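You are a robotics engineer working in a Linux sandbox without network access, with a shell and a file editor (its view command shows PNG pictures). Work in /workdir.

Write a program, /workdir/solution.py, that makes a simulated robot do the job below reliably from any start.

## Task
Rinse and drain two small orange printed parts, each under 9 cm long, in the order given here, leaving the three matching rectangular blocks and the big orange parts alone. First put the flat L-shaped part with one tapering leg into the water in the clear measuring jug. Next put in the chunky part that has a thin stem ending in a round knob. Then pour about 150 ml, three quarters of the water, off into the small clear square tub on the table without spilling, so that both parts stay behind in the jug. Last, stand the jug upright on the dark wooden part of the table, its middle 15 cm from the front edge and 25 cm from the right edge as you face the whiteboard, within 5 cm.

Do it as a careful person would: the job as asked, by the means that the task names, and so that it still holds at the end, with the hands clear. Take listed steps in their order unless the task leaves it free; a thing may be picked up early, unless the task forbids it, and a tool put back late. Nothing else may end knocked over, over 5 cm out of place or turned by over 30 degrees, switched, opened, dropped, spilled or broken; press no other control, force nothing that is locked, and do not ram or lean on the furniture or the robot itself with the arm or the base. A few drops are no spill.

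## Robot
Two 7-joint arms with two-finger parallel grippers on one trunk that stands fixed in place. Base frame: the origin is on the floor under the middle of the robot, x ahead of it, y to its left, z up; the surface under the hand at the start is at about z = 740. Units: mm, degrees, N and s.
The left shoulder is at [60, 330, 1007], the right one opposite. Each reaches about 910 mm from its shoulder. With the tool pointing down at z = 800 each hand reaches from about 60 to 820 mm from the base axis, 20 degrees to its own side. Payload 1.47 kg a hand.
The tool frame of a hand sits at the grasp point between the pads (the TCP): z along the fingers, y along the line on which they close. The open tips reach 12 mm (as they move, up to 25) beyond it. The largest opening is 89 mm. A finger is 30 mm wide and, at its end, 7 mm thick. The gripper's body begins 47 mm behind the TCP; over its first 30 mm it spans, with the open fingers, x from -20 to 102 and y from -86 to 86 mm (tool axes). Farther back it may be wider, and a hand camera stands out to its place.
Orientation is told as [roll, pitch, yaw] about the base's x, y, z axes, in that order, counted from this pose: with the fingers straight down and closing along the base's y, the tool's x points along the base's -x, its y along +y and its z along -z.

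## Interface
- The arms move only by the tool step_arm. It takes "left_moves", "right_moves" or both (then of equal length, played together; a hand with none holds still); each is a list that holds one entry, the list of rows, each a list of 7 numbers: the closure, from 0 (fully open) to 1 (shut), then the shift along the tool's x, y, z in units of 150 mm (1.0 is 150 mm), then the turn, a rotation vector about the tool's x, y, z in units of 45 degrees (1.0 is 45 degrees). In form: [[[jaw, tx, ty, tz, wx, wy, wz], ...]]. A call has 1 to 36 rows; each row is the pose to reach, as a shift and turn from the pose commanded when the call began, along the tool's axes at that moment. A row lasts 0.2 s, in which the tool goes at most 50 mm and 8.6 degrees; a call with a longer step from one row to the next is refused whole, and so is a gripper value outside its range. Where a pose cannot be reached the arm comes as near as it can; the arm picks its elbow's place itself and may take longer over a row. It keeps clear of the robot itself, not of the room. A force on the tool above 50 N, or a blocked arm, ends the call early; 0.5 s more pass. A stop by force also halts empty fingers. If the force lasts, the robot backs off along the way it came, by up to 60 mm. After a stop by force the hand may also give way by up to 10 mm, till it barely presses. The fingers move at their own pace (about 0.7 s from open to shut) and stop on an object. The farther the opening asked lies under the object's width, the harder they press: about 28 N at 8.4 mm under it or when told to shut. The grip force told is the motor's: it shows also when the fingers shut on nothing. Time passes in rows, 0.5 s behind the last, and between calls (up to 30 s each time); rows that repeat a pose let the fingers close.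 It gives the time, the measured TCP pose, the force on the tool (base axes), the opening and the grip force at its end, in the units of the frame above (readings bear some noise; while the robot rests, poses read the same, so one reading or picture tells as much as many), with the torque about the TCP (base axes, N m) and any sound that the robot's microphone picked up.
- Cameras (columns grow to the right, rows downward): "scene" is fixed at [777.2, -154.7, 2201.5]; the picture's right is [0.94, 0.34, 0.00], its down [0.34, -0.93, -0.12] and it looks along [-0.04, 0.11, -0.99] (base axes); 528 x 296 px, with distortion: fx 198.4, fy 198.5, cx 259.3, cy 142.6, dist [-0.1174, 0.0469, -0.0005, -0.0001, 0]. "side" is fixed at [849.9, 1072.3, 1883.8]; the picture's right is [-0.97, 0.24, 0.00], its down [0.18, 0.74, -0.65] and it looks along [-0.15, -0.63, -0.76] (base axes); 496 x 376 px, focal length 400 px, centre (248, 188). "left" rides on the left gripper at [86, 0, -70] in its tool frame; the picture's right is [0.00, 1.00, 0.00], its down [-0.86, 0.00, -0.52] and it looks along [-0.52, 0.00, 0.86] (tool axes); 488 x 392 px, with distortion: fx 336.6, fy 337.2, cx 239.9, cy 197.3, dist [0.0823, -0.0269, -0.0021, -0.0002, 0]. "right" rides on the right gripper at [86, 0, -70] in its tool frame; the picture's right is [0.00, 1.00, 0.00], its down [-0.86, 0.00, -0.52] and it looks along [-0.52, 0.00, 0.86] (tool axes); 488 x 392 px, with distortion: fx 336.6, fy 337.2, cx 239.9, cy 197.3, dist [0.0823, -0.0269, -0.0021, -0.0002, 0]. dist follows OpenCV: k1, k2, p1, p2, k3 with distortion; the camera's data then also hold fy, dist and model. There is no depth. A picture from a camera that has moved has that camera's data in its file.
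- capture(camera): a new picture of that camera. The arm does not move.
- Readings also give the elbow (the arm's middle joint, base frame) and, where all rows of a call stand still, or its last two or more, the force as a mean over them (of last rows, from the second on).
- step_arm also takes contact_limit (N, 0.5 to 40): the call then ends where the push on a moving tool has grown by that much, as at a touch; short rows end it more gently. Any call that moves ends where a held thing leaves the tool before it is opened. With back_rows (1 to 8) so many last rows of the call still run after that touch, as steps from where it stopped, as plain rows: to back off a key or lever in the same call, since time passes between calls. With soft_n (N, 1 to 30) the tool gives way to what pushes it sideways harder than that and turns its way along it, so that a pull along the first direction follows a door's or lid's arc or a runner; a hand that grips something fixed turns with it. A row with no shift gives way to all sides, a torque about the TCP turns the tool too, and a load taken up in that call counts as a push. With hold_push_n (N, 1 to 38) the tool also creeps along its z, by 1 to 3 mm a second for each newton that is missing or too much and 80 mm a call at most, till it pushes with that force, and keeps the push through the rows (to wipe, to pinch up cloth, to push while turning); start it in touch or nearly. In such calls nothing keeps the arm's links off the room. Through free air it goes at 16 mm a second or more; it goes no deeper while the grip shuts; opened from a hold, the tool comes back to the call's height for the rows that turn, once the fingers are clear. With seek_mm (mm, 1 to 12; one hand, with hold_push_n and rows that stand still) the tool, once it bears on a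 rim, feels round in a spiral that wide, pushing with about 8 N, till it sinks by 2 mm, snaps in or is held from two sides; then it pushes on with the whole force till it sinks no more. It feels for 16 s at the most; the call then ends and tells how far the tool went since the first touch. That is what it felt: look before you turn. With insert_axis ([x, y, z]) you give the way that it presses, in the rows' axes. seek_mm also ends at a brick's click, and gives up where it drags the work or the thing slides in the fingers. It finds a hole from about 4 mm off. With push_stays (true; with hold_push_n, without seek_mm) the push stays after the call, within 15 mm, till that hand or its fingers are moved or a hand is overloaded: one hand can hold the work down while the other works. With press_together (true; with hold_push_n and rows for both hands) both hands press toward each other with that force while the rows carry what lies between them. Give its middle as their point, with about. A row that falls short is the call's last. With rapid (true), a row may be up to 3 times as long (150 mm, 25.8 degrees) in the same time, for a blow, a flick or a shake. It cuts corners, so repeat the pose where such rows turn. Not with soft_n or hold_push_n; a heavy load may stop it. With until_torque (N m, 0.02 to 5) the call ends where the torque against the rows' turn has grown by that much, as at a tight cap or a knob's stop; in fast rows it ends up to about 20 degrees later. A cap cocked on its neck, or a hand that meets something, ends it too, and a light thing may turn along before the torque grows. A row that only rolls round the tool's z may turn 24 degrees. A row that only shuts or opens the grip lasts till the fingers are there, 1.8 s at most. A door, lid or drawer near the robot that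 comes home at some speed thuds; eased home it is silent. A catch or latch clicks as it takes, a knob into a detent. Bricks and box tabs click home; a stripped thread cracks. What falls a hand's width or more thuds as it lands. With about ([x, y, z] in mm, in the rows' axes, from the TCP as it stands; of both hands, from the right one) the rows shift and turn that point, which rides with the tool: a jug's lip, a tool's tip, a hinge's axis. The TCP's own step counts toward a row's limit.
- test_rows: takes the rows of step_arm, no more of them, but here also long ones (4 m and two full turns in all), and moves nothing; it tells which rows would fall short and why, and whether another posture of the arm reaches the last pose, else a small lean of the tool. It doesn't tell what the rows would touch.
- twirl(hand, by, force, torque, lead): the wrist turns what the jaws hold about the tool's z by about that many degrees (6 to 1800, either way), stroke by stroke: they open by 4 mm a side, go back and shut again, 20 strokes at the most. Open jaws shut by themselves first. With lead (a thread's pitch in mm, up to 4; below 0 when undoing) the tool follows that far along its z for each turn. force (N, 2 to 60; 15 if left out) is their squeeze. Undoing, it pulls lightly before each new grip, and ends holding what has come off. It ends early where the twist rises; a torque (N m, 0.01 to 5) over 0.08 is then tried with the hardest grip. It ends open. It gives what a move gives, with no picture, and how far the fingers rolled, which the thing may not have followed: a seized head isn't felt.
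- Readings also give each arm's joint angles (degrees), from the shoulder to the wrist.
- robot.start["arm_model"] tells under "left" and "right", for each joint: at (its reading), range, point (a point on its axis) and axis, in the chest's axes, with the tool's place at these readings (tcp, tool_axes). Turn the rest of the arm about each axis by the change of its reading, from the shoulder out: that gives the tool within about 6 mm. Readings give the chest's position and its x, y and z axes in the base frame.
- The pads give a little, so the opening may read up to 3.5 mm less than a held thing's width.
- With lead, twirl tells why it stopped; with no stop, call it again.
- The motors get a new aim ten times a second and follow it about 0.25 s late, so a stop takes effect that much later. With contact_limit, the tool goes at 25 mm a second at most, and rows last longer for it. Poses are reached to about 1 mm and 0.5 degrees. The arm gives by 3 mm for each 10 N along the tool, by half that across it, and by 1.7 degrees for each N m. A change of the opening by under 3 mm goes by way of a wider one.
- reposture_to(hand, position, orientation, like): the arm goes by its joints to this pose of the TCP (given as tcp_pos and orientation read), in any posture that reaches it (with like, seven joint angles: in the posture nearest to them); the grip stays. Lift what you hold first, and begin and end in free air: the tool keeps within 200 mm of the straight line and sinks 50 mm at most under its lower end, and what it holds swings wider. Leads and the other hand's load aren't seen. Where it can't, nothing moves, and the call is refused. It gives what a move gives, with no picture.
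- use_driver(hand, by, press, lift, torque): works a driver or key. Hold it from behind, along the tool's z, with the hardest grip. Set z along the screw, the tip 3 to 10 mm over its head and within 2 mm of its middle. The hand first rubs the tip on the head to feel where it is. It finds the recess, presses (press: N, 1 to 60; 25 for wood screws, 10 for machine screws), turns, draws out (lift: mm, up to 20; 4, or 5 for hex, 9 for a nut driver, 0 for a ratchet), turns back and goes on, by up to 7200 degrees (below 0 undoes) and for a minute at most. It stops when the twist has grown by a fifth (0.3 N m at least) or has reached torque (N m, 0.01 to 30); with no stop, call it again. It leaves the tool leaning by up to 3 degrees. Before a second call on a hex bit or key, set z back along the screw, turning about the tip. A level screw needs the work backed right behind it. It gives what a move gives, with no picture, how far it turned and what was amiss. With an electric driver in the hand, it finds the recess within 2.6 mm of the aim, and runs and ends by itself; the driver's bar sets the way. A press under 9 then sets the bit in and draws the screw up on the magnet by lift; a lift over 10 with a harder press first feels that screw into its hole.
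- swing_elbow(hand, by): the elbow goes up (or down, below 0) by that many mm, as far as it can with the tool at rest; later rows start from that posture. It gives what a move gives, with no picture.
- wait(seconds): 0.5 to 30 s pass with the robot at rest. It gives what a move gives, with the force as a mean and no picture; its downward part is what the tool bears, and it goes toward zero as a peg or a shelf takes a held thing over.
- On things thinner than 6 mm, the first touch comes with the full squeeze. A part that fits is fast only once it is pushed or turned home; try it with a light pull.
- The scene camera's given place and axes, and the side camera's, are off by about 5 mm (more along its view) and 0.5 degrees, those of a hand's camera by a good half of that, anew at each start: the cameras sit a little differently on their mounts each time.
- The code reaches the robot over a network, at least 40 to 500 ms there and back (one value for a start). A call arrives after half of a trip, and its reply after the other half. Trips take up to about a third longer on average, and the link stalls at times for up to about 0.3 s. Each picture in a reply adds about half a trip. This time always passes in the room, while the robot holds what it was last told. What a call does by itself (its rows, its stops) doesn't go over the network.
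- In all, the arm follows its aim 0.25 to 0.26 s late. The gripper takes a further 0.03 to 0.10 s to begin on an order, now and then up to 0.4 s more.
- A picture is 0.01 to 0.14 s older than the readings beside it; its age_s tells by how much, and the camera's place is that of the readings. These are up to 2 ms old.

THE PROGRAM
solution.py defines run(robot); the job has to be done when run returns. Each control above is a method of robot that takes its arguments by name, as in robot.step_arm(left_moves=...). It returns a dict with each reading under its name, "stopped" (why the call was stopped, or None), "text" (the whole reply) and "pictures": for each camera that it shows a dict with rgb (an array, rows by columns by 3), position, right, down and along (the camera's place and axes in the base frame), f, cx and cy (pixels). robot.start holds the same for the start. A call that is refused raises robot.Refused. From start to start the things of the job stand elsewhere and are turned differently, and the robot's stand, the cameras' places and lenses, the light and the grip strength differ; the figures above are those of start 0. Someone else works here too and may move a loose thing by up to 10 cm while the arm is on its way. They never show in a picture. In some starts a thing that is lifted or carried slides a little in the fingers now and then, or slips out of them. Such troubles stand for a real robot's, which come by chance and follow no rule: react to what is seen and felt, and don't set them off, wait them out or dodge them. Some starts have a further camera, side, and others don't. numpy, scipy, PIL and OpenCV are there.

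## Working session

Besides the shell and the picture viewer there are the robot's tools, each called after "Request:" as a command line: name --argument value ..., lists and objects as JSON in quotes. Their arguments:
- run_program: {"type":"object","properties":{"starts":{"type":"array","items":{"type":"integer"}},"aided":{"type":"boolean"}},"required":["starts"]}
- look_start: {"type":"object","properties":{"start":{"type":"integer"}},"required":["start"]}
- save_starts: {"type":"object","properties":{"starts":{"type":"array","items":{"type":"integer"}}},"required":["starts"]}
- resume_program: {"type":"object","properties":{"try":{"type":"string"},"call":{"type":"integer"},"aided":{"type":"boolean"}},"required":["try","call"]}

Start 0 reads:
time: 0.0
left_tcp_pos: [324.3, 219.3, 1201.1]
left_orientation: [0.0, 0.0, 0.0]
left_force: [0.3, -0.1, -0.2]
left_moment: [-0.02, -0.02, 0.01]
left_gripper_width: 88.9
left_gripper_force: 0.1
left_joint angles: [69.0, -36.0, -25.5, 104.8, -15.4, 107.8, -137.0]
left_elbow: [33.8, 465.0, 1275.6]
right_tcp_pos: [366.9, -136.2, 1169.6]
right_orientation: [0.0, 0.0, 0.0]
right_force: [-0.4, -0.1, 0.1]
right_moment: [-0.01, 0.01, 0.01]
right_gripper_width: 88.9
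right_gripper_force: 0.1
right_joint angles: [60.7, -20.6, -21.2, 102.2, -7.4, 97.0, -140.1]
right_elbow: [49.8, -389.9, 1299.9]
chest position: [-0.0, 0.0, 1007.1]
chest axes: [[1.0, -0.0002, 0.0], [0.0002, 1.0, 0.0], [0.0, 0.0, 1.0]]
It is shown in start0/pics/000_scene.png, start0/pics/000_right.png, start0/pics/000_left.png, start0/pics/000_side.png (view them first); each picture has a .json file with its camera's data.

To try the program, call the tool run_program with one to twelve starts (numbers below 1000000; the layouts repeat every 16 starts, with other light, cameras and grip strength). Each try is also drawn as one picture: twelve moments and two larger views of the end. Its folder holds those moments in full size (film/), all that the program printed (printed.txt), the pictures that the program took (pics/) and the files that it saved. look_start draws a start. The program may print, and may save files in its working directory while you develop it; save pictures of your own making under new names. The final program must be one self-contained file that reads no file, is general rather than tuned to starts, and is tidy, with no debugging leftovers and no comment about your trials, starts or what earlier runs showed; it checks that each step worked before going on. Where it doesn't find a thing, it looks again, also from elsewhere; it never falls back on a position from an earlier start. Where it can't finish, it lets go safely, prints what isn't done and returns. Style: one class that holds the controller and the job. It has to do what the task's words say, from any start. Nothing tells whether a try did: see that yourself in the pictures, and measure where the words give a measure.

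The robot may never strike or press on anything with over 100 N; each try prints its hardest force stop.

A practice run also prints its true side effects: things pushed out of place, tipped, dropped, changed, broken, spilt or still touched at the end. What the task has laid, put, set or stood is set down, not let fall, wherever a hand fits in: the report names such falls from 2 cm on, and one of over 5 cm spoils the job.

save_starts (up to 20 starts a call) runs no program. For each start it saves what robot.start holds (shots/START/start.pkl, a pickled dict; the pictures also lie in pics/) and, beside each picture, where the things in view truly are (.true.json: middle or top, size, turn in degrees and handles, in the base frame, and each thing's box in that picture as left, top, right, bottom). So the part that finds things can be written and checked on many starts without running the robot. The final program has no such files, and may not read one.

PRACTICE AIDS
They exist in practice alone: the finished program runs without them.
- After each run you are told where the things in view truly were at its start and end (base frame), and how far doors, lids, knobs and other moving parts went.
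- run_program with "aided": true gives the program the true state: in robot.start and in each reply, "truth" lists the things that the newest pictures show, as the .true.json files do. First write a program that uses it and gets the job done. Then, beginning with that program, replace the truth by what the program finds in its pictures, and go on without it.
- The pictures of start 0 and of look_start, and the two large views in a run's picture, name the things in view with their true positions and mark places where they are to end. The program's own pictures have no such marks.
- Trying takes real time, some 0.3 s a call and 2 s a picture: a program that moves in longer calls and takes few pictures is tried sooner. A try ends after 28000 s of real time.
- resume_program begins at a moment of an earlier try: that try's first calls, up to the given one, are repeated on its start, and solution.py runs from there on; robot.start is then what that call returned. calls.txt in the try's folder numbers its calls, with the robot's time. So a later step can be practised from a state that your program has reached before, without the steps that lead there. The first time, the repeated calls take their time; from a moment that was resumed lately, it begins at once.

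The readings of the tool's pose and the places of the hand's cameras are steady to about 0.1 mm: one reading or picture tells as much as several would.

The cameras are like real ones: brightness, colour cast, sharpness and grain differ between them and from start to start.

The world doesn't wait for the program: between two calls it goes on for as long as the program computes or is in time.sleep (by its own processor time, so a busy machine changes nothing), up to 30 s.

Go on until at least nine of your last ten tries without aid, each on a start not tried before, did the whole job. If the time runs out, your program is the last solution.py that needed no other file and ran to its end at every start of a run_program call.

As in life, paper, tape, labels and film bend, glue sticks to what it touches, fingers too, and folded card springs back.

```bash
cd /workdir; ls -laR . | head -50; cat start0/pics/*.json; nproc; free -g; python3 -c "import numpy, scipy, cv2, PIL; print(numpy.__version__, scipy.__version__, cv2.__version__, PIL.__version__)"; python3 --version; pip list 2>/dev/null
```

```text
.:
total 16
drwxr-xr-x  4 agent agent 4096 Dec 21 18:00 .
drwxr-xr-x 22 root  root  4096 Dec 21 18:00 ..
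drwxr-xr-x  2 agent agent 4096 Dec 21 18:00 pics
drwxr-xr-x  3 agent agent 4096 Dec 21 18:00 start0

./pics:
total 8
drwxr-xr-x 2 agent agent 4096 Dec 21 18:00 .
drwxr-xr-x 4 agent agent 4096 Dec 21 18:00 ..

./start0:
total 12
drwxr-xr-x 3 agent agent 4096 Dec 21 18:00 .
drwxr-xr-x 4 agent agent 4096 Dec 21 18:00 ..
drwxr-xr-x 2 agent agent 4096 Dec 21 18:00 pics

./start0/pics:
total 1012
drwxr-xr-x 2 agent agent   4096 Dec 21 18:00 .
drwxr-xr-x 3 agent agent   4096 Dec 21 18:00 ..
-rw-r--r-- 1 agent agent    273 Jan  1  1970 000_left.json
-rw-r--r-- 1 agent agent 246251 Jan  1  1970 000_left.png
-rw-r--r-- 1 agent agent    272 Jan  1  1970 000_right.json
-rw-r--r-- 1 agent agent 237209 Jan  1  1970 000_right.png
-rw-r--r-- 1 agent agent    276 Jan  1  1970 000_scene.json
-rw-r--r-- 1 agent agent 226626 Jan  1  1970 000_scene.png
-rw-r--r-- 1 agent agent    196 Jan  1  1970 000_side.json
-rw-r--r-- 1 agent agent 292384 Jan  1  1970 000_side.png
{"position": [238.5, 220.1, 1270.9], "right": [-0.0007, 1.0, 0.0009], "down": [0.8557, 0.0002, 0.5175], "along": [0.5175, 0.0012, -0.8557], "f": 336.6, "cx": 239.9, "cy": 197.3, "fy": 337.2, "dist": [0.0823, -0.0269, -0.0021, -0.0002, 0], "model": "radial", "age_s": 0.047}{"position": [280.2, -136.1, 1239.4], "right": [-0.0011, 1.0, 0.0007], "down": [0.8554, 0.0006, 0.518], "along": [0.518, 0.0012, -0.8554], "f": 336.6, "cx": 239.9, "cy": 197.3, "fy": 337.2, "dist": [0.0823, -0.0269, -0.0021, -0.0002, 0], "model": "radial", "age_s": 0.028}{"position": [777.2, -154.7, 2201.5], "right": [0.9387, 0.3448, 0.0], "down": [0.3424, -0.9322, -0.1176], "along": [-0.0406, 0.1104, -0.9931], "f": 198.4, "cx": 259.3, "cy": 142.6, "fy": 198.5, "dist": [-0.1174, 0.0469, -0.0005, -0.0001, 0], "model": "radial", "age_s": 0.044}{"position": [849.9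, 1072.3, 1883.8], "right": [-0.9713, 0.2378, 0.0], "down": [0.1813, 0.7403, -0.6474], "along": [-0.154, -0.6288, -0.7622], "f": 399.7, "cx": 248.0, "cy": 188.0, "age_s": 0.022}2
               total        used        free      shared  buff/cache   available
Mem:               3           0           3           0           0           3
Swap:              0           0           0
2.3.5 1.16.1 4.12.0 12.3.0
Python 3.13.15
```

View /workdir/start0/pics/000_scene.png

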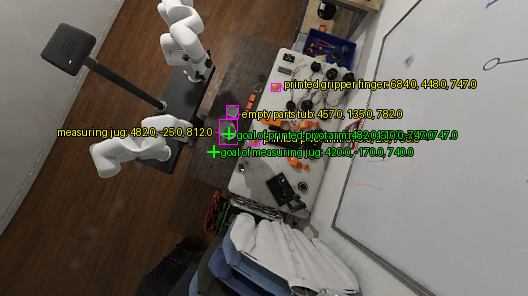

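View /workdir/start0/pics/000_right.png

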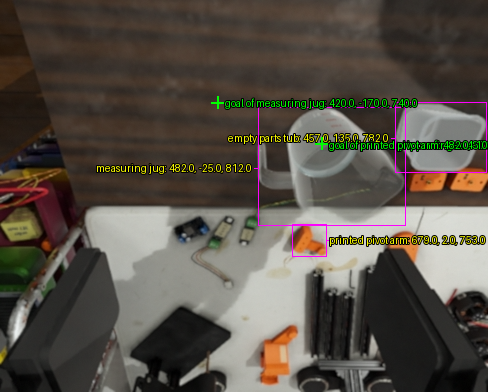

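View /workdir/start0/pics/000_left.png

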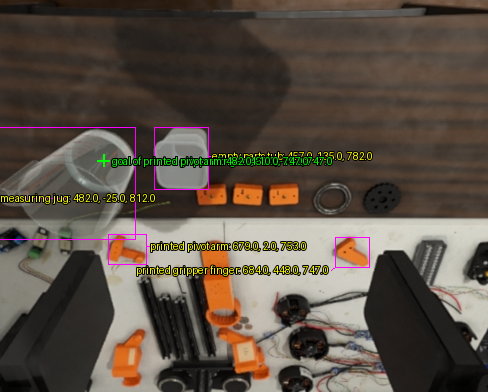

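View /workdir/start0/pics/000_side.png

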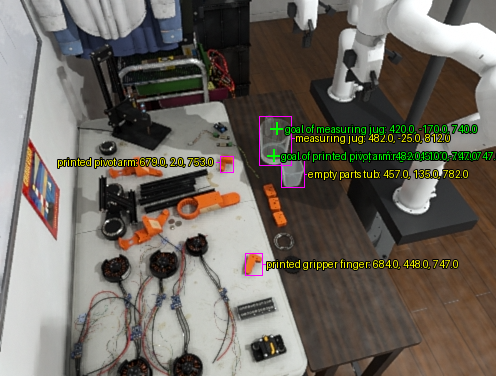

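Request:
save_starts --starts '[0,1,2,3,4,5,6,7,8,9,10,11,12,13,14,15]'

```text
shots/0: start.pkl, pics/000_scene.true.json, pics/000_right.true.json, pics/000_left.true.json, pics/000_side.true.json
shots/1: start.pkl, pics/000_scene.true.json, pics/000_right.true.json, pics/000_left.true.json, pics/000_side.true.json
shots/2: start.pkl, pics/000_scene.true.json, pics/000_right.true.json, pics/000_left.true.json, pics/000_side.true.json
shots/3: start.pkl, pics/000_scene.true.json, pics/000_right.true.json, pics/000_left.true.json, pics/000_side.true.json
shots/4: start.pkl, pics/000_scene.true.json, pics/000_right.true.json, pics/000_left.true.json, pics/000_side.true.json
shots/5: start.pkl, pics/000_scene.true.json, pics/000_right.true.json, pics/000_left.true.json, pics/000_side.true.json
shots/6: start.pkl, pics/000_scene.true.json, pics/000_right.true.json, pics/000_left.true.json, pics/000_side.true.json
shots/7: start.pkl, pics/000_scene.true.json, pics/000_right.true.json, pics/000_left.true.json, pics/000_side.true.json
shots/8: start.pkl, pics/000_scene.true.json, pics/000_right.true.json, pics/000_left.true.json, pics/000_side.true.json
shots/9: start.pkl, pics/000_scene.true.json, pics/000_right.true.json, pics/000_left.true.json, pics/000_side.true.json
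shots/10: start.pkl, pics/000_scene.true.json, pics/000_right.true.json, pics/000_left.true.json, pics/000_side.true.json
shots/11: start.pkl, pics/000_scene.true.json, pics/000_right.true.json, pics/000_left.true.json, pics/000_side.true.json
shots/12: start.pkl, pics/000_scene.true.json, pics/000_right.true.json, pics/000_left.true.json, pics/000_side.true.json
shots/13: start.pkl, pics/000_scene.true.json, pics/000_right.true.json, pics/000_left.true.json, pics/000_side.true.json
shots/14: start.pkl, pics/000_scene.true.json, pics/000_right.true.json, pics/000_left.true.json, pics/000_side.true.json
shots/15: start.pkl, pics/000_scene.true.json, pics/000_right.true.json, pics/000_left.true.json, pics/000_side.true.json
```

```bash
cd /workdir; ls shots/0 shots/0/pics; cat shots/0/pics/000_scene.true.json; echo; cat shots/0/pics/000_right.true.json; echo; python3 -c "
import pickle
d=pickle.load(open('shots/0/start.pkl','rb'))
for k,v in d.items():
    if k=='pictures':
        for c,p in v.items():
            print(c,{a:(b.shape if hasattr(b,'shape') and a=='rgb' else b) for a,b in p.items()})
    else: print(k,repr(v))
"
```

```text
shots/0:
pics
start.pkl

shots/0/pics:
000_left.json
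000_left.png
000_left.true.json
000_right.json
000_right.png
000_right.true.json
000_scene.json
000_scene.png
000_scene.true.json
000_side.json
000_side.png
000_side.true.json
{"time_s": 0.0, "things": [{"name": "printed gripper finger", "centre": [684.0, 448.0, 747.0], "size": [68.0, 64.0, 15.0], "yaw": -92.0, "tilt": 0, "foot_top_z": [740.0, 755.0], "box": [271, 83, 280, 91]}, {"name": "measuring jug", "centre": [482.0, -25.0, 812.0], "size": [173.0, 120.0, 145.0], "yaw": -90.0, "tilt": 0, "foot_top_z": [740.0, 885.0], "handles": [[482.0, -105.0, 820.0]], "box": [219, 119, 237, 144]}, {"name": "printed pivot arm", "centre": [679.0, 2.0, 753.0], "size": [46.0, 65.0, 26.0], "yaw": -21.0, "tilt": 0, "foot_top_z": [740.0, 766.0], "box": [249, 137, 259, 145]}, {"name": "empty parts tub", "centre": [457.0, 135.0, 782.0], "size": [70.0, 70.0, 85.0], "yaw": -2.0, "tilt": 0, "foot_top_z": [740.0, 825.0], "box": [226, 105, 238, 118]}, {"name": "work table", "top": [763.0, 190.0, 740.0], "size": [1180.0, 935.0], "yaw": -90.0}]}
{"time_s": 0.0, "things": [{"name": "printed gripper finger", "centre": [684.0, 448.0, 747.0], "size": [68.0, 64.0, 15.0], "yaw": -92.0, "tilt": 0, "foot_top_z": [740.0, 755.0]}, {"name": "measuring jug", "centre": [482.0, -25.0, 812.0], "size": [173.0, 120.0, 145.0], "yaw": -90.0, "tilt": 0, "foot_top_z": [740.0, 885.0], "handles": [[482.0, -105.0, 820.0]], "box": [258, 107, 405, 225]}, {"name": "printed pivot arm", "centre": [679.0, 2.0, 753.0], "size": [46.0, 65.0, 26.0], "yaw": -21.0, "tilt": 0, "foot_top_z": [740.0, 766.0], "box": [292, 224, 326, 256]}, {"name": "empty parts tub", "centre": [457.0, 135.0, 782.0], "size": [70.0, 70.0, 85.0], "yaw": -2.0, "tilt": 0, "foot_top_z": [740.0, 825.0], "box": [395, 102, 486, 172]}, {"name": "work table", "top":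 [763.0, 190.0, 740.0], "size": [1180.0, 935.0], "yaw": -90.0}]}
stopped None
text 'time: 0.0\nleft_tcp_pos: [324.3, 219.3, 1201.1]\nleft_orientation: [0.0, 0.0, 0.0]\nleft_force: [0.3, -0.1, -0.2]\nleft_moment: [-0.02, -0.02, 0.01]\nleft_gripper_width: 88.9\nleft_gripper_force: 0.1\nleft_joint angles: [69.0, -36.0, -25.5, 104.8, -15.4, 107.8, -137.0]\nleft_elbow: [33.8, 465.0, 1275.6]\nright_tcp_pos: [366.9, -136.2, 1169.6]\nright_orientation: [0.0, 0.0, 0.0]\nright_force: [-0.4, -0.1, 0.1]\nright_moment: [-0.01, 0.01, 0.01]\nright_gripper_width: 88.9\nright_gripper_force: 0.1\nright_joint angles: [60.7, -20.6, -21.2, 102.2, -7.4, 97.0, -140.1]\nright_elbow: [49.8, -389.9, 1299.9]\nchest position: [-0.0, 0.0, 1007.1]\nchest axes: [[1.0, -0.0002, 0.0], [0.0002, 1.0, 0.0], [0.0, 0.0, 1.0]]'
time 0.0
left_tcp_pos [324.3, 219.3, 1201.1]
left_orientation [0.0, 0.0, 0.0]
left_force [0.3, -0.1, -0.2]
left_moment [-0.02, -0.02, 0.01]
left_gripper_width 88.9
left_gripper_force 0.1
left_joint angles [69.0, -36.0, -25.5, 104.8, -15.4, 107.8, -137.0]
left_elbow [33.8, 465.0, 1275.6]
right_tcp_pos [366.9, -136.2, 1169.6]
right_orientation [0.0, 0.0, 0.0]
right_force [-0.4, -0.1, 0.1]
right_moment [-0.01, 0.01, 0.01]
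right_gripper_width 88.9
right_gripper_force 0.1
right_joint angles [60.7, -20.6, -21.2, 102.2, -7.4, 97.0, -140.1]
right_elbow [49.8, -389.9, 1299.9]
chest position [-0.0, 0.0, 1007.1]
chest axes [[1.0, -0.0002, 0.0], [0.0002, 1.0, 0.0], [0.0, 0.0, 1.0]]
scene {'position': array([ 777.2, -154.7, 2201.5]), 'right': array([0.9387, 0.3448, 0.    ]), 'down': array([ 0.3424, -0.9322, -0.1176]), 'along': array([-0.0406,  0.1104, -0.9931]), 'f': 198.4, 'cx': 259.3, 'cy': 142.6, 'fy': 198.5, 'dist': array([-1.174e-01,  4.690e-02, -5.000e-04, -1.000e-04,  0.000e+00]), 'model': 'radial', 'age_s': 0.044, 'rgb': (296, 528, 3)}
right {'position': array([ 280.2, -136.1, 1239.4]), 'right': array([-1.1e-03,  1.0e+00,  7.0e-04]), 'down': array([8.554e-01, 6.000e-04, 5.180e-01]), 'along': array([ 0.518 ,  0.0012, -0.8554]), 'f': 336.6, 'cx': 239.9, 'cy': 197.3, 'fy': 337.2, 'dist': array([ 0.0823, -0.0269, -0.0021, -0.0002,  0.    ]), 'model': 'radial', 'age_s': 0.028, 'rgb': (392, 488, 3)}
left {'position': array([ 238.5,  220.1, 1270.9]), 'right': array([-7.e-04,  1.e+00,  9.e-04]), 'down': array([8.557e-01, 2.000e-04, 5.175e-01]), 'along': array([ 0.5175,  0.0012, -0.8557]), 'f': 336.6, 'cx': 239.9, 'cy': 197.3, 'fy': 337.2, 'dist': array([ 0.0823, -0.0269, -0.0021, -0.0002,  0.    ]), 'model': 'radial', 'age_s': 0.047, 'rgb': (392, 488, 3)}
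side {'position': array([ 849.9, 1072.3, 1883.8]), 'right': array([-0.9713,  0.2378,  0.    ]), 'down': array([ 0.1813,  0.7403, -0.6474]), 'along': array([-0.154 , -0.6288, -0.7622]), 'f': 399.7, 'cx': 248.0, 'cy': 188.0, 'age_s': 0.022, 'rgb': (376, 496, 3)}
arm_model {'left': {'at': [68.98, -36.0, -25.52, 104.79, -15.43, 107.84, -136.98], 'range': [[-175.0, 175.0], [-116.0, 118.0], [-175.0, 175.0], [-3.0, 181.0], [-175.0, 175.0], [-95.0, 178.0], [-175.0, 175.0]], 'point': [[60.0, 330.0, 0.0], [60.0, 330.0, 0.0], [-1.8, 490.8, 237.0], [33.1, 463.1, 264.9], [268.7, 271.3, 440.9], [268.7, 271.3, 440.9], [324.3, 219.5, 344.0]], 'axis': [[0.0, 0.0, -1.0], [0.9335, 0.3587, 0.0], [0.2108, -0.5487, -0.809], [0.7174, 0.649, -0.2532], [-0.6958, 0.6496, -0.3064], [0.6824, 0.731, 0.0], [0.0, 0.0, 1.0]], 'slides': [False, False, False, False, False, False, False], 'tcp': [324.3, 219.5, 194.2], 'tool_axes': [[-1.0, 0.0003, 0.0], [0.0003, 1.0, 0.0], [0.0, 0.0, -1.0]]}, 'right': {'at': [60.74, -20.57, -21.22, 102.21, -7.37, 97.01, -140.13], 'range': [[-175.0, 175.0], [-116.0, 118.0], [-175.0, 175.0], [-3.0, 181.0], [-175.0, 175.0], [-95.0, 178.0], [-175.0, 175.0]], 'point': [[60.0, -330.0, 0.0], [60.0, -330.0, 0.0], [9.7, -419.8, 274.3], [48.7, -389.1, 291.5], [308.8, -184.9, 409.6], [308.8, -184.9, 409.6], [367.1, -136.2, 312.6]], 'axis': [[0.0, 0.0, 1.0], [-0.8724, 0.4888, 0.0], [-0.1717, -0.3065, 0.9363], [-0.6475, 0.7513, 0.1272], [0.762, 0.636, 0.1221], [-0.6408, 0.7677, -0.0001], [0.0001, -0.0001, -1.0]], 'slides': [False, False, False, False, False, False, False], 'tcp': [367.2, -136.2, 162.8], 'tool_axes': [[-1.0, 0.0003, -0.0001], [0.0003, 1.0, -0.0001], [0.0001, -0.0001, -1.0]]}}
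```

```bash
cd /workdir; python3 -c "
import pickle,json
for s in range(16):
    d=pickle.load(open(f'shots/{s}/start.pkl','rb'))
    t=json.load(open(f'shots/{s}/pics/000_scene.true.json'))
    print(s,d['left_tcp_pos'],d['left_orientation'],d['right_tcp_pos'],d['right_orientation'],d['chest position'],list(d['pictures']), d['pictures']['scene']['position'], d['pictures']['left']['f'],d['pictures']['right']['f'])
    for th in t['things']:
        print('    ',th['name'],th.get('centre',th.get('top')),th['size'],th['yaw'],th.get('tilt'),th.get('handles'))
"
```

```text
0 [324.3, 219.3, 1201.1] [0.0, 0.0, 0.0] [366.9, -136.2, 1169.6] [0.0, 0.0, 0.0] [-0.0, 0.0, 1007.1] ['scene', 'right', 'left', 'side'] [ 777.2 -154.7 2201.5] 336.6 336.6
     printed gripper finger [684.0, 448.0, 747.0] [68.0, 64.0, 15.0] -92.0 0 None
     measuring jug [482.0, -25.0, 812.0] [173.0, 120.0, 145.0] -90.0 0 [[482.0, -105.0, 820.0]]
     printed pivot arm [679.0, 2.0, 753.0] [46.0, 65.0, 26.0] -21.0 0 None
     empty parts tub [457.0, 135.0, 782.0] [70.0, 70.0, 85.0] -2.0 0 None
     work table [763.0, 190.0, 740.0] [1180.0, 935.0] -90.0 None None
1 [345.8, 184.4, 1187.5] [0.0, 0.0, 0.0] [384.3, -75.1, 1103.4] [0.0, 0.0, 0.0] [0.1, 0.0, 1007.0] ['scene', 'right', 'left', 'side'] [ 846.4  518.2 2191.8] 336.6 336.6
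     printed gripper finger [669.0, 512.0, 747.0] [68.0, 64.0, 15.0] -177.0 0 None
     measuring jug [432.0, -25.0, 812.0] [173.0, 120.0, 145.0] -90.0 0 [[432.0, -105.0, 820.0]]
     printed pivot arm [762.0, -38.0, 753.0] [46.0, 65.0, 26.0] 78.0 0 None
     empty parts tub [383.0, 285.0, 782.0] [70.0, 70.0, 85.0] -147.0 0 None
     work table [713.0, 190.0, 740.0] [1180.0, 935.0] -90.0 None NoneTraceback (most recent call last):
  File "<string>", line 8, in <module>
    print('    ',th['name'],th.get('centre',th.get('top')),th['size'],th['yaw'],th.get('tilt'),th.get('handles'))
                                                           ~~^^^^^^^^
KeyError: 'size'
```

```bash
cd /workdir; python3 -c "
import pickle,json
for s in range(16):
    d=pickle.load(open(f'shots/{s}/start.pkl','rb'))
    t=json.load(open(f'shots/{s}/pics/000_scene.true.json'))
    print(s,d['left_tcp_pos'],d['right_tcp_pos'],list(d['pictures']), d['pictures']['scene']['position'], d['pictures']['left']['f'],d['pictures']['right']['f'])
    for th in t['things']:
        if 'size' in th: print('    ',th['name'][-10:],th.get('centre',th.get('top')),th['yaw'],th.get('tilt') or '',th.get('handles',''))
        else: print('    ',th)
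"
```

```text
0 [324.3, 219.3, 1201.1] [366.9, -136.2, 1169.6] ['scene', 'right', 'left', 'side'] [ 777.2 -154.7 2201.5] 336.6 336.6
     per finger [684.0, 448.0, 747.0] -92.0  
     suring jug [482.0, -25.0, 812.0] -90.0  [[482.0, -105.0, 820.0]]
      pivot arm [679.0, 2.0, 753.0] -21.0  
      parts tub [457.0, 135.0, 782.0] -2.0  
     work table [763.0, 190.0, 740.0] -90.0  
1 [345.8, 184.4, 1187.5] [384.3, -75.1, 1103.4] ['scene', 'right', 'left', 'side'] [ 846.4  518.2 2191.8] 336.6 336.6
     per finger [669.0, 512.0, 747.0] -177.0  
     suring jug [432.0, -25.0, 812.0] -90.0  [[432.0, -105.0, 820.0]]
      pivot arm [762.0, -38.0, 753.0] 78.0  
      parts tub [383.0, 285.0, 782.0] -147.0  
     work table [713.0, 190.0, 740.0] -90.0  
     {'name': 'signal wire', 'centre': [544.0, -16.0, 741.0], 'corners': [[579.0, -113.0, 745.0], [521.0, 89.0, 741.0], [521.0, 89.0, 741.0], [570.0, -109.0, 742.0]], 'top_z': 745.0}
     {'name': 'signal wire', 'centre': [546.0, -14.0, 741.0], 'corners': [[580.0, -109.0, 745.0], [523.0, 91.0, 741.0], [523.0, 91.0, 741.0], [570.0, -106.0, 741.0]], 'top_z': 745.0}
     pter board [611.0, -120.0, 746.0] 164.0  
     {'name': 'block three brass insert', 'centre': [500.0, 170.0, 757.0], 'moves': 'slides', 'axis': [0.0, 0.0, -1.0], 'now': 0.0, 'shut_open': [0.0, 4.0]}
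     pter board [612.0, -170.0, 746.0] -29.0  
     rter board [607.0, -224.0, 748.0] 118.0  
     ount block [500.0, 170.0, 748.0] -87.0  
2 [369.2, 130.4, 1187.6] [340.7, -193.0, 1175.3] ['scene', 'right', 'left', 'side'] [1082.   178.3 2190.7] 336.6 336.6
     per finger [672.0, 304.0, 747.0] -131.0  
     suring jug [482.0, -125.0, 812.0] -90.0  [[482.0, -205.0, 820.0]]
      pivot arm [770.0, -200.0, 753.0] -118.0  
      parts tub [423.0, 162.0, 782.0] -146.0  
     work table [763.0, 90.0, 740.0] -90.0  
3 [361.1, 594.0, 1158.9] [359.3, -155.6, 1107.0] ['scene', 'right', 'left', 'side'] [ 597.5  351.5 2216. ] 336.6 336.6
     per finger [761.0, 242.0, 747.0] 118.0  
     suring jug [532.0, -125.0, 812.0] -90.0  [[532.0, -205.0, 820.0]]
      pivot arm [745.0, -25.0, 753.0] -159.0  
      parts tub [487.0, 163.0, 782.0] -13.0  
     work table [813.0, 90.0, 740.0] -90.0  
4 [377.4, 104.5, 1192.3] [337.1, -199.0, 1140.8] ['scene', 'right', 'left', 'side'] [ 832.6  188.3 2241.7] 336.6 336.6
     per finger [666.0, 213.0, 747.0] -8.0  
     suring jug [462.0, -121.0, 812.0] 135.0  [[404.0, -64.0, 820.0]]
      pivot arm [694.0, -127.0, 753.0] -103.0  
      parts tub [415.0, 41.0, 782.0] -6.0  
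     work table [763.0, 90.0, 740.0] -90.0  
5 [368.9, 131.2, 1127.3] [351.5, -172.7, 1181.0] ['scene', 'right', 'left', 'side'] [ 947.9  466.1 2167.8] 336.6 336.6
     per finger [699.0, 187.0, 747.0] -64.0  
     suring jug [482.0, -125.0, 812.0] -90.0  [[482.0, -205.0, 820.0]]
      pivot arm [762.0, -188.0, 753.0] 162.0  
      parts tub [467.0, 218.0, 782.0] 82.0  
     work table [763.0, 90.0, 740.0] -90.0  
     {'name': 'block one brass insert', 'centre': [550.0, 200.0, 757.0], 'moves': 'slides', 'axis': [0.0, 0.0, -1.0], 'now': 0.0, 'shut_open': [0.0, 4.0]}
     ount block [550.0, 135.0, 748.0] -95.0  
     ount block [550.0, 70.0, 748.0] -87.0  
     ount block [550.0, 200.0, 748.0] -86.0  
6 [317.6, 42.7, 1160.8] [362.3, -287.5, 1108.4] ['scene', 'right', 'left', 'side'] [ 535.8   91.4 2242.6] 336.6 336.6
     per finger [674.0, 323.0, 747.0] -8.0  
     suring jug [432.0, -225.0, 812.0] -90.0  [[432.0, -305.0, 820.0]]
      pivot arm [832.0, -274.0, 753.0] 11.0  
      parts tub [393.0, 84.0, 782.0] -141.0  
     work table [712.0, -10.0, 740.0] -90.0  
     {'name': 'signal wire', 'centre': [544.0, -216.0, 741.0], 'corners': [[579.0, -313.0, 745.0], [521.0, -111.0, 741.0], [521.0, -111.0, 741.0], [570.0, -309.0, 742.0]], 'top_z': 745.0}
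     {'name': 'signal wire', 'centre': [546.0, -214.0, 741.0], 'corners': [[580.0, -309.0, 745.0], [523.0, -109.0, 741.0], [523.0, -109.0, 741.0], [570.0, -306.0, 741.0]], 'top_z': 745.0}
     pter board [611.0, -320.0, 746.0] 164.0  
     {'name': 'block two brass insert', 'centre': [500.0, 35.0, 757.0], 'moves': 'slides', 'axis': [0.0, 0.0, -1.0], 'now': 0.0, 'shut_open': [0.0, 4.0]}
     {'name': 'block three brass insert', 'centre': [500.0, -30.0, 757.0], 'moves': 'slides', 'axis': [0.0, 0.0, -1.0], 'now': 0.0, 'shut_open': [0.0, 4.0]}
7 [337.4, 198.9, 1186.3] [380.3, -92.8, 1138.9] ['scene', 'right', 'left', 'side'] [ 981.6  243.9 2219.1] 336.6 336.6
     per finger [744.0, 389.0, 747.0] 132.0  
     suring jug [483.0, -25.0, 812.0] -90.0  [[483.0, -105.0, 820.0]]
      pivot arm [695.0, 46.0, 753.0] -23.0  
      parts tub [453.0, 117.0, 782.0] -75.0  
     work table [762.0, 190.0, 740.0] -90.0  
8 [363.7, 145.0, 1187.8] [349.6, -176.0, 1171.0] ['scene', 'right', 'left', 'side'] [ 610.7 -201.9 2218. ] 336.6 336.6
     per finger [608.0, 322.0, 747.0] 4.0  
     suring jug [420.0, -119.0, 812.0] 128.0  [[370.0, -56.0, 820.0]]
      pivot arm [849.0, -128.0, 753.0] -90.0  
      parts tub [396.0, 66.0, 782.0] -51.0  
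     work table [713.0, 90.0, 740.0] -90.0  
9 [414.0, 206.8, 1143.3] [355.2, -164.7, 1122.8] ['scene', 'right', 'left', 'side'] [ 644.9  629.4 2152.7] 336.6 336.6
     per finger [715.0, 346.0, 747.0] -152.0  
     suring jug [482.0, -75.0, 812.0] -90.0  [[482.0, -155.0, 820.0]]
      pivot arm [690.0, -33.0, 753.0] -141.0  
      parts tub [448.0, 229.0, 782.0] -80.0  
     work table [763.0, 140.0, 740.0] -90.0  
     {'name': 'block two brass insert', 'centre': [550.0, 185.0, 757.0], 'moves': 'slides', 'axis': [0.0, 0.0, -1.0], 'now': 0.0, 'shut_open': [0.0, 4.0]}
     {'name': 'block three brass insert', 'centre': [550.0, 120.0, 757.0], 'moves': 'slides', 'axis': [0.0, 0.0, -1.0], 'now': 0.0, 'shut_open': [0.0, 4.0]}
     ount block [550.0, 185.0, 748.0] -95.0  
     ount block [550.0, 250.0, 748.0] -86.0  
     ount block [550.0, 120.0, 748.0] -87.0  
     ng bearing [562.0, 340.0, 743.0] -90.0  
10 [369.3, 130.7, 1204.5] [364.5, -143.3, 1118.9] ['scene', 'right', 'left', 'side'] [ 896.2  386.9 2201.7] 336.6 336.6
     per finger [754.0, 336.0, 747.0] -80.0  
     suring jug [482.0, -125.0, 812.0] -90.0  [[482.0, -205.0, 820.0]]
      pivot arm [786.0, -158.0, 753.0] -105.0  
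      parts tub [421.0, 183.0, 782.0] -121.0  
     work table [763.0, 90.0, 740.0] -90.0  
     {'name': 'signal wire', 'centre': [594.0, -116.0, 741.0], 'corners': [[629.0, -213.0, 745.0], [571.0, -11.0, 741.0], [571.0, -11.0, 741.0], [620.0, -209.0, 742.0]], 'top_z': 745.0}
     {'name': 'signal wire', 'centre': [596.0, -114.0, 741.0], 'corners': [[630.0, -209.0, 745.0], [573.0, -9.0, 741.0], [573.0, -9.0, 741.0], [620.0, -206.0, 741.0]], 'top_z': 745.0}
11 [345.8, 183.8, 1170.0] [377.5, -104.5, 1154.9] ['scene', 'right', 'left', 'side'] [ 929.4  636.6 2149. ] 336.6 336.6
     per finger [626.0, 292.0, 747.0] 179.0  
     suring jug [483.0, -25.0, 812.0] -90.0  [[483.0, -105.0, 820.0]]
      pivot arm [813.0, -64.0, 753.0] -29.0  
      parts tub [444.0, 191.0, 782.0] -16.0  
     work table [762.0, 190.0, 740.0] -90.0  
12 [354.0, 167.8, 1135.7] [365.6, -140.4, 1128.9] ['scene', 'right', 'left', 'side'] [ 718.5   29.8 2245.7] 336.6 336.6
     per finger [647.0, 353.0, 747.0] 132.0  
     suring jug [432.0, -75.0, 812.0] -90.0  [[432.0, -155.0, 820.0]]
      pivot arm [789.0, -96.0, 753.0] 154.0  
      parts tub [404.0, 84.0, 782.0] 169.0  
     work table [713.0, 140.0, 740.0] -90.0  
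     {'name': 'block two brass insert', 'centre': [500.0, 185.0, 757.0], 'moves': 'slides', 'axis': [0.0, 0.0, -1.0], 'now': 0.0, 'shut_open': [0.0, 4.0]}
     {'name': 'block three brass insert', 'centre': [500.0, 120.0, 757.0], 'moves': 'slides', 'axis': [0.0, 0.0, -1.0], 'now': 0.0, 'shut_open': [0.0, 4.0]}
     {'name': 'block one brass insert', 'centre': [500.0, 250.0, 757.0], 'moves': 'slides', 'axis': [0.0, 0.0, -1.0], 'now': 0.0, 'shut_open': [0.0, 4.0]}
     ount block [500.0, 185.0, 748.0] -95.0  
     ount block [500.0, 120.0, 748.0] -87.0  
     ount block [500.0, 250.0, 748.0] -86.0  
     {'name': 'signal wire', 'centre': [544.0, -66.0, 741.0], 'corners': [[579.0, -163.0, 745.0], [521.0, 39.0, 741.0], [521.0, 39.0, 741.0], [570.0, -159.0, 742.0]], 'top_z': 745.0}
     {'name': 'signal wire', 'centre': [546.0, -64.0, 741.0], 'corners': [[580.0, -159.0, 745.0], [523.0, 41.0, 741.0], [523.0, 41.0, 741.0], [570.0, -156.0, 741.0]], 'top_z': 745.0}
13 [385.8, 256.0, 1154.1] [368.5, -133.0, 1178.4] ['scene', 'right', 'left', 'side'] [ 885.7  130.2 2228. ] 336.6 336.6
     per finger [629.0, 372.0, 747.0] 6.0  
     suring jug [418.0, 3.0, 812.0] 67.0  [[449.0, 78.0, 820.0]]
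      pivot arm [658.0, 18.0, 753.0] 23.0  
      parts tub [370.0, 160.0, 782.0] 179.0  
     work table [713.0, 190.0, 740.0] -90.0  
     {'name': 'block two brass insert', 'centre': [500.0, 235.0, 757.0], 'moves': 'slides', 'axis': [0.0, 0.0, -1.0], 'now': 0.0, 'shut_open': [0.0, 4.0]}
     {'name': 'block three brass insert', 'centre': [500.0, 170.0, 757.0], 'moves': 'slides', 'axis': [0.0, 0.0, -1.0], 'now': 0.0, 'shut_open': [0.0, 4.0]}
     ount block [500.0, 235.0, 748.0] -95.0  
     ount block [500.0, 300.0, 748.0] -86.0  
     ount block [500.0, 170.0, 748.0] -87.0  
     ng bearing [512.0, 390.0, 743.0] -90.0  
14 [376.7, 107.2, 1129.5] [354.4, -166.4, 1104.4] ['scene', 'right', 'left', 'side'] [ 927.2  341.5 2196.3] 336.6 336.6
     per finger [663.0, 214.0, 747.0] 150.0  
     suring jug [425.0, -120.0, 812.0] 62.0  [[463.0, -49.0, 820.0]]
      pivot arm [632.0, -116.0, 753.0] 12.0  
      parts tub [398.0, 228.0, 782.0] -49.0  
     work table [713.0, 90.0, 740.0] -90.0  
     {'name': 'block two brass insert', 'centre': [500.0, 135.0, 757.0], 'moves': 'slides', 'axis': [0.0, 0.0, -1.0], 'now': 0.0, 'shut_open': [0.0, 4.0]}
     {'name': 'block three brass insert', 'centre': [500.0, 70.0, 757.0], 'moves': 'slides', 'axis': [0.0, 0.0, -1.0], 'now': 0.0, 'shut_open': [0.0, 4.0]}
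     ount block [500.0, 135.0, 748.0] -95.0  
     ount block [500.0, 70.0, 748.0] -87.0  
     {'name': 'block one brass insert', 'centre': [500.0, 200.0, 757.0], 'moves': 'slides', 'axis': [0.0, 0.0, -1.0], 'now': 0.0, 'shut_open': [0.0, 4.0]}
     ount block [500.0, 200.0, 748.0] -86.0  
     {'name': 'signal wire', 'centre': [544.0, -116.0, 741.0], 'corners': [[579.0, -213.0, 745.0], [521.0, -11.0, 741.0], [521.0, -11.0, 741.0], [570.0, -209.0, 742.0]], 'top_z': 745.0}
     {'name': 'signal wire', 'centre': [546.0, -114.0, 741.0], 'corners': [[580.0, -209.0, 745.0], [523.0, -9.0, 741.0], [523.0, -9.0, 741.0], [570.0, -206.0, 741.0]], 'top_z': 745.0}
     pter board [611.0, -220.0, 746.0] 164.0  
     ng bearing [512.0, 290.0, 743.0] -90.0  
15 [366.1, 138.5, 1177.9] [367.7, -134.5, 1106.2] ['scene', 'right', 'left', 'side'] [ 906.1  170.7 2242.5] 336.6 336.6
     per finger [747.0, 271.0, 747.0] 29.0  
     suring jug [533.0, -75.0, 812.0] -90.0  [[533.0, -155.0, 820.0]]
      pivot arm [826.0, -111.0, 753.0] 98.0  
      parts tub [464.0, 86.0, 782.0] 137.0  
     work table [812.0, 140.0, 740.0] -90.0  
```

```bash
cd /workdir; mkdir -p v; cat > mont.py <<'E'
import sys,cv2,numpy as np
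def mont(files,out,cols,scale=1.0,labels=None):
    ims=[cv2.imread(f) if isinstance(f,str) else f for f in files]
    ims=[cv2.resize(i,None,fx=scale,fy=scale,interpolation=cv2.INTER_CUBIC if scale>1 else cv2.INTER_AREA) for i in ims]
    h=max(i.shape[0] for i in ims);w=max(i.shape[1] for i in ims)
    rows=(len(ims)+cols-1)//cols
    M=np.zeros((rows*h,cols*w,3),np.uint8)
    for k,i in enumerate(ims):
        r,c=divmod(k,cols)
        M[r*h:r*h+i.shape[0],c*w:c*w+i.shape[1]]=i
        lab=labels[k] if labels else str(k)
        cv2.putText(M,lab,(c*w+3,r*h+14),0,0.5,(0,255,255),1)
    cv2.imwrite(out,M)
if __name__=='__main__':
    mont(sys.argv[4:],sys.argv[1],int(sys.argv[2]),float(sys.argv[3]),[f.split('/')[-1][:-4] if 'shots' not in f else f.split('/')[1] for f in sys.argv[4:]])
E
python3 mont.py v/a.png 2 2 shots/0/pics/000_{right,left,side,scene}.png
python3 mont.py v/b.png 4 1 shots/{1,2,3,4,5,6,7,8,9,10,13,14}/pics/000_right.png
```

```text
(no output)
```

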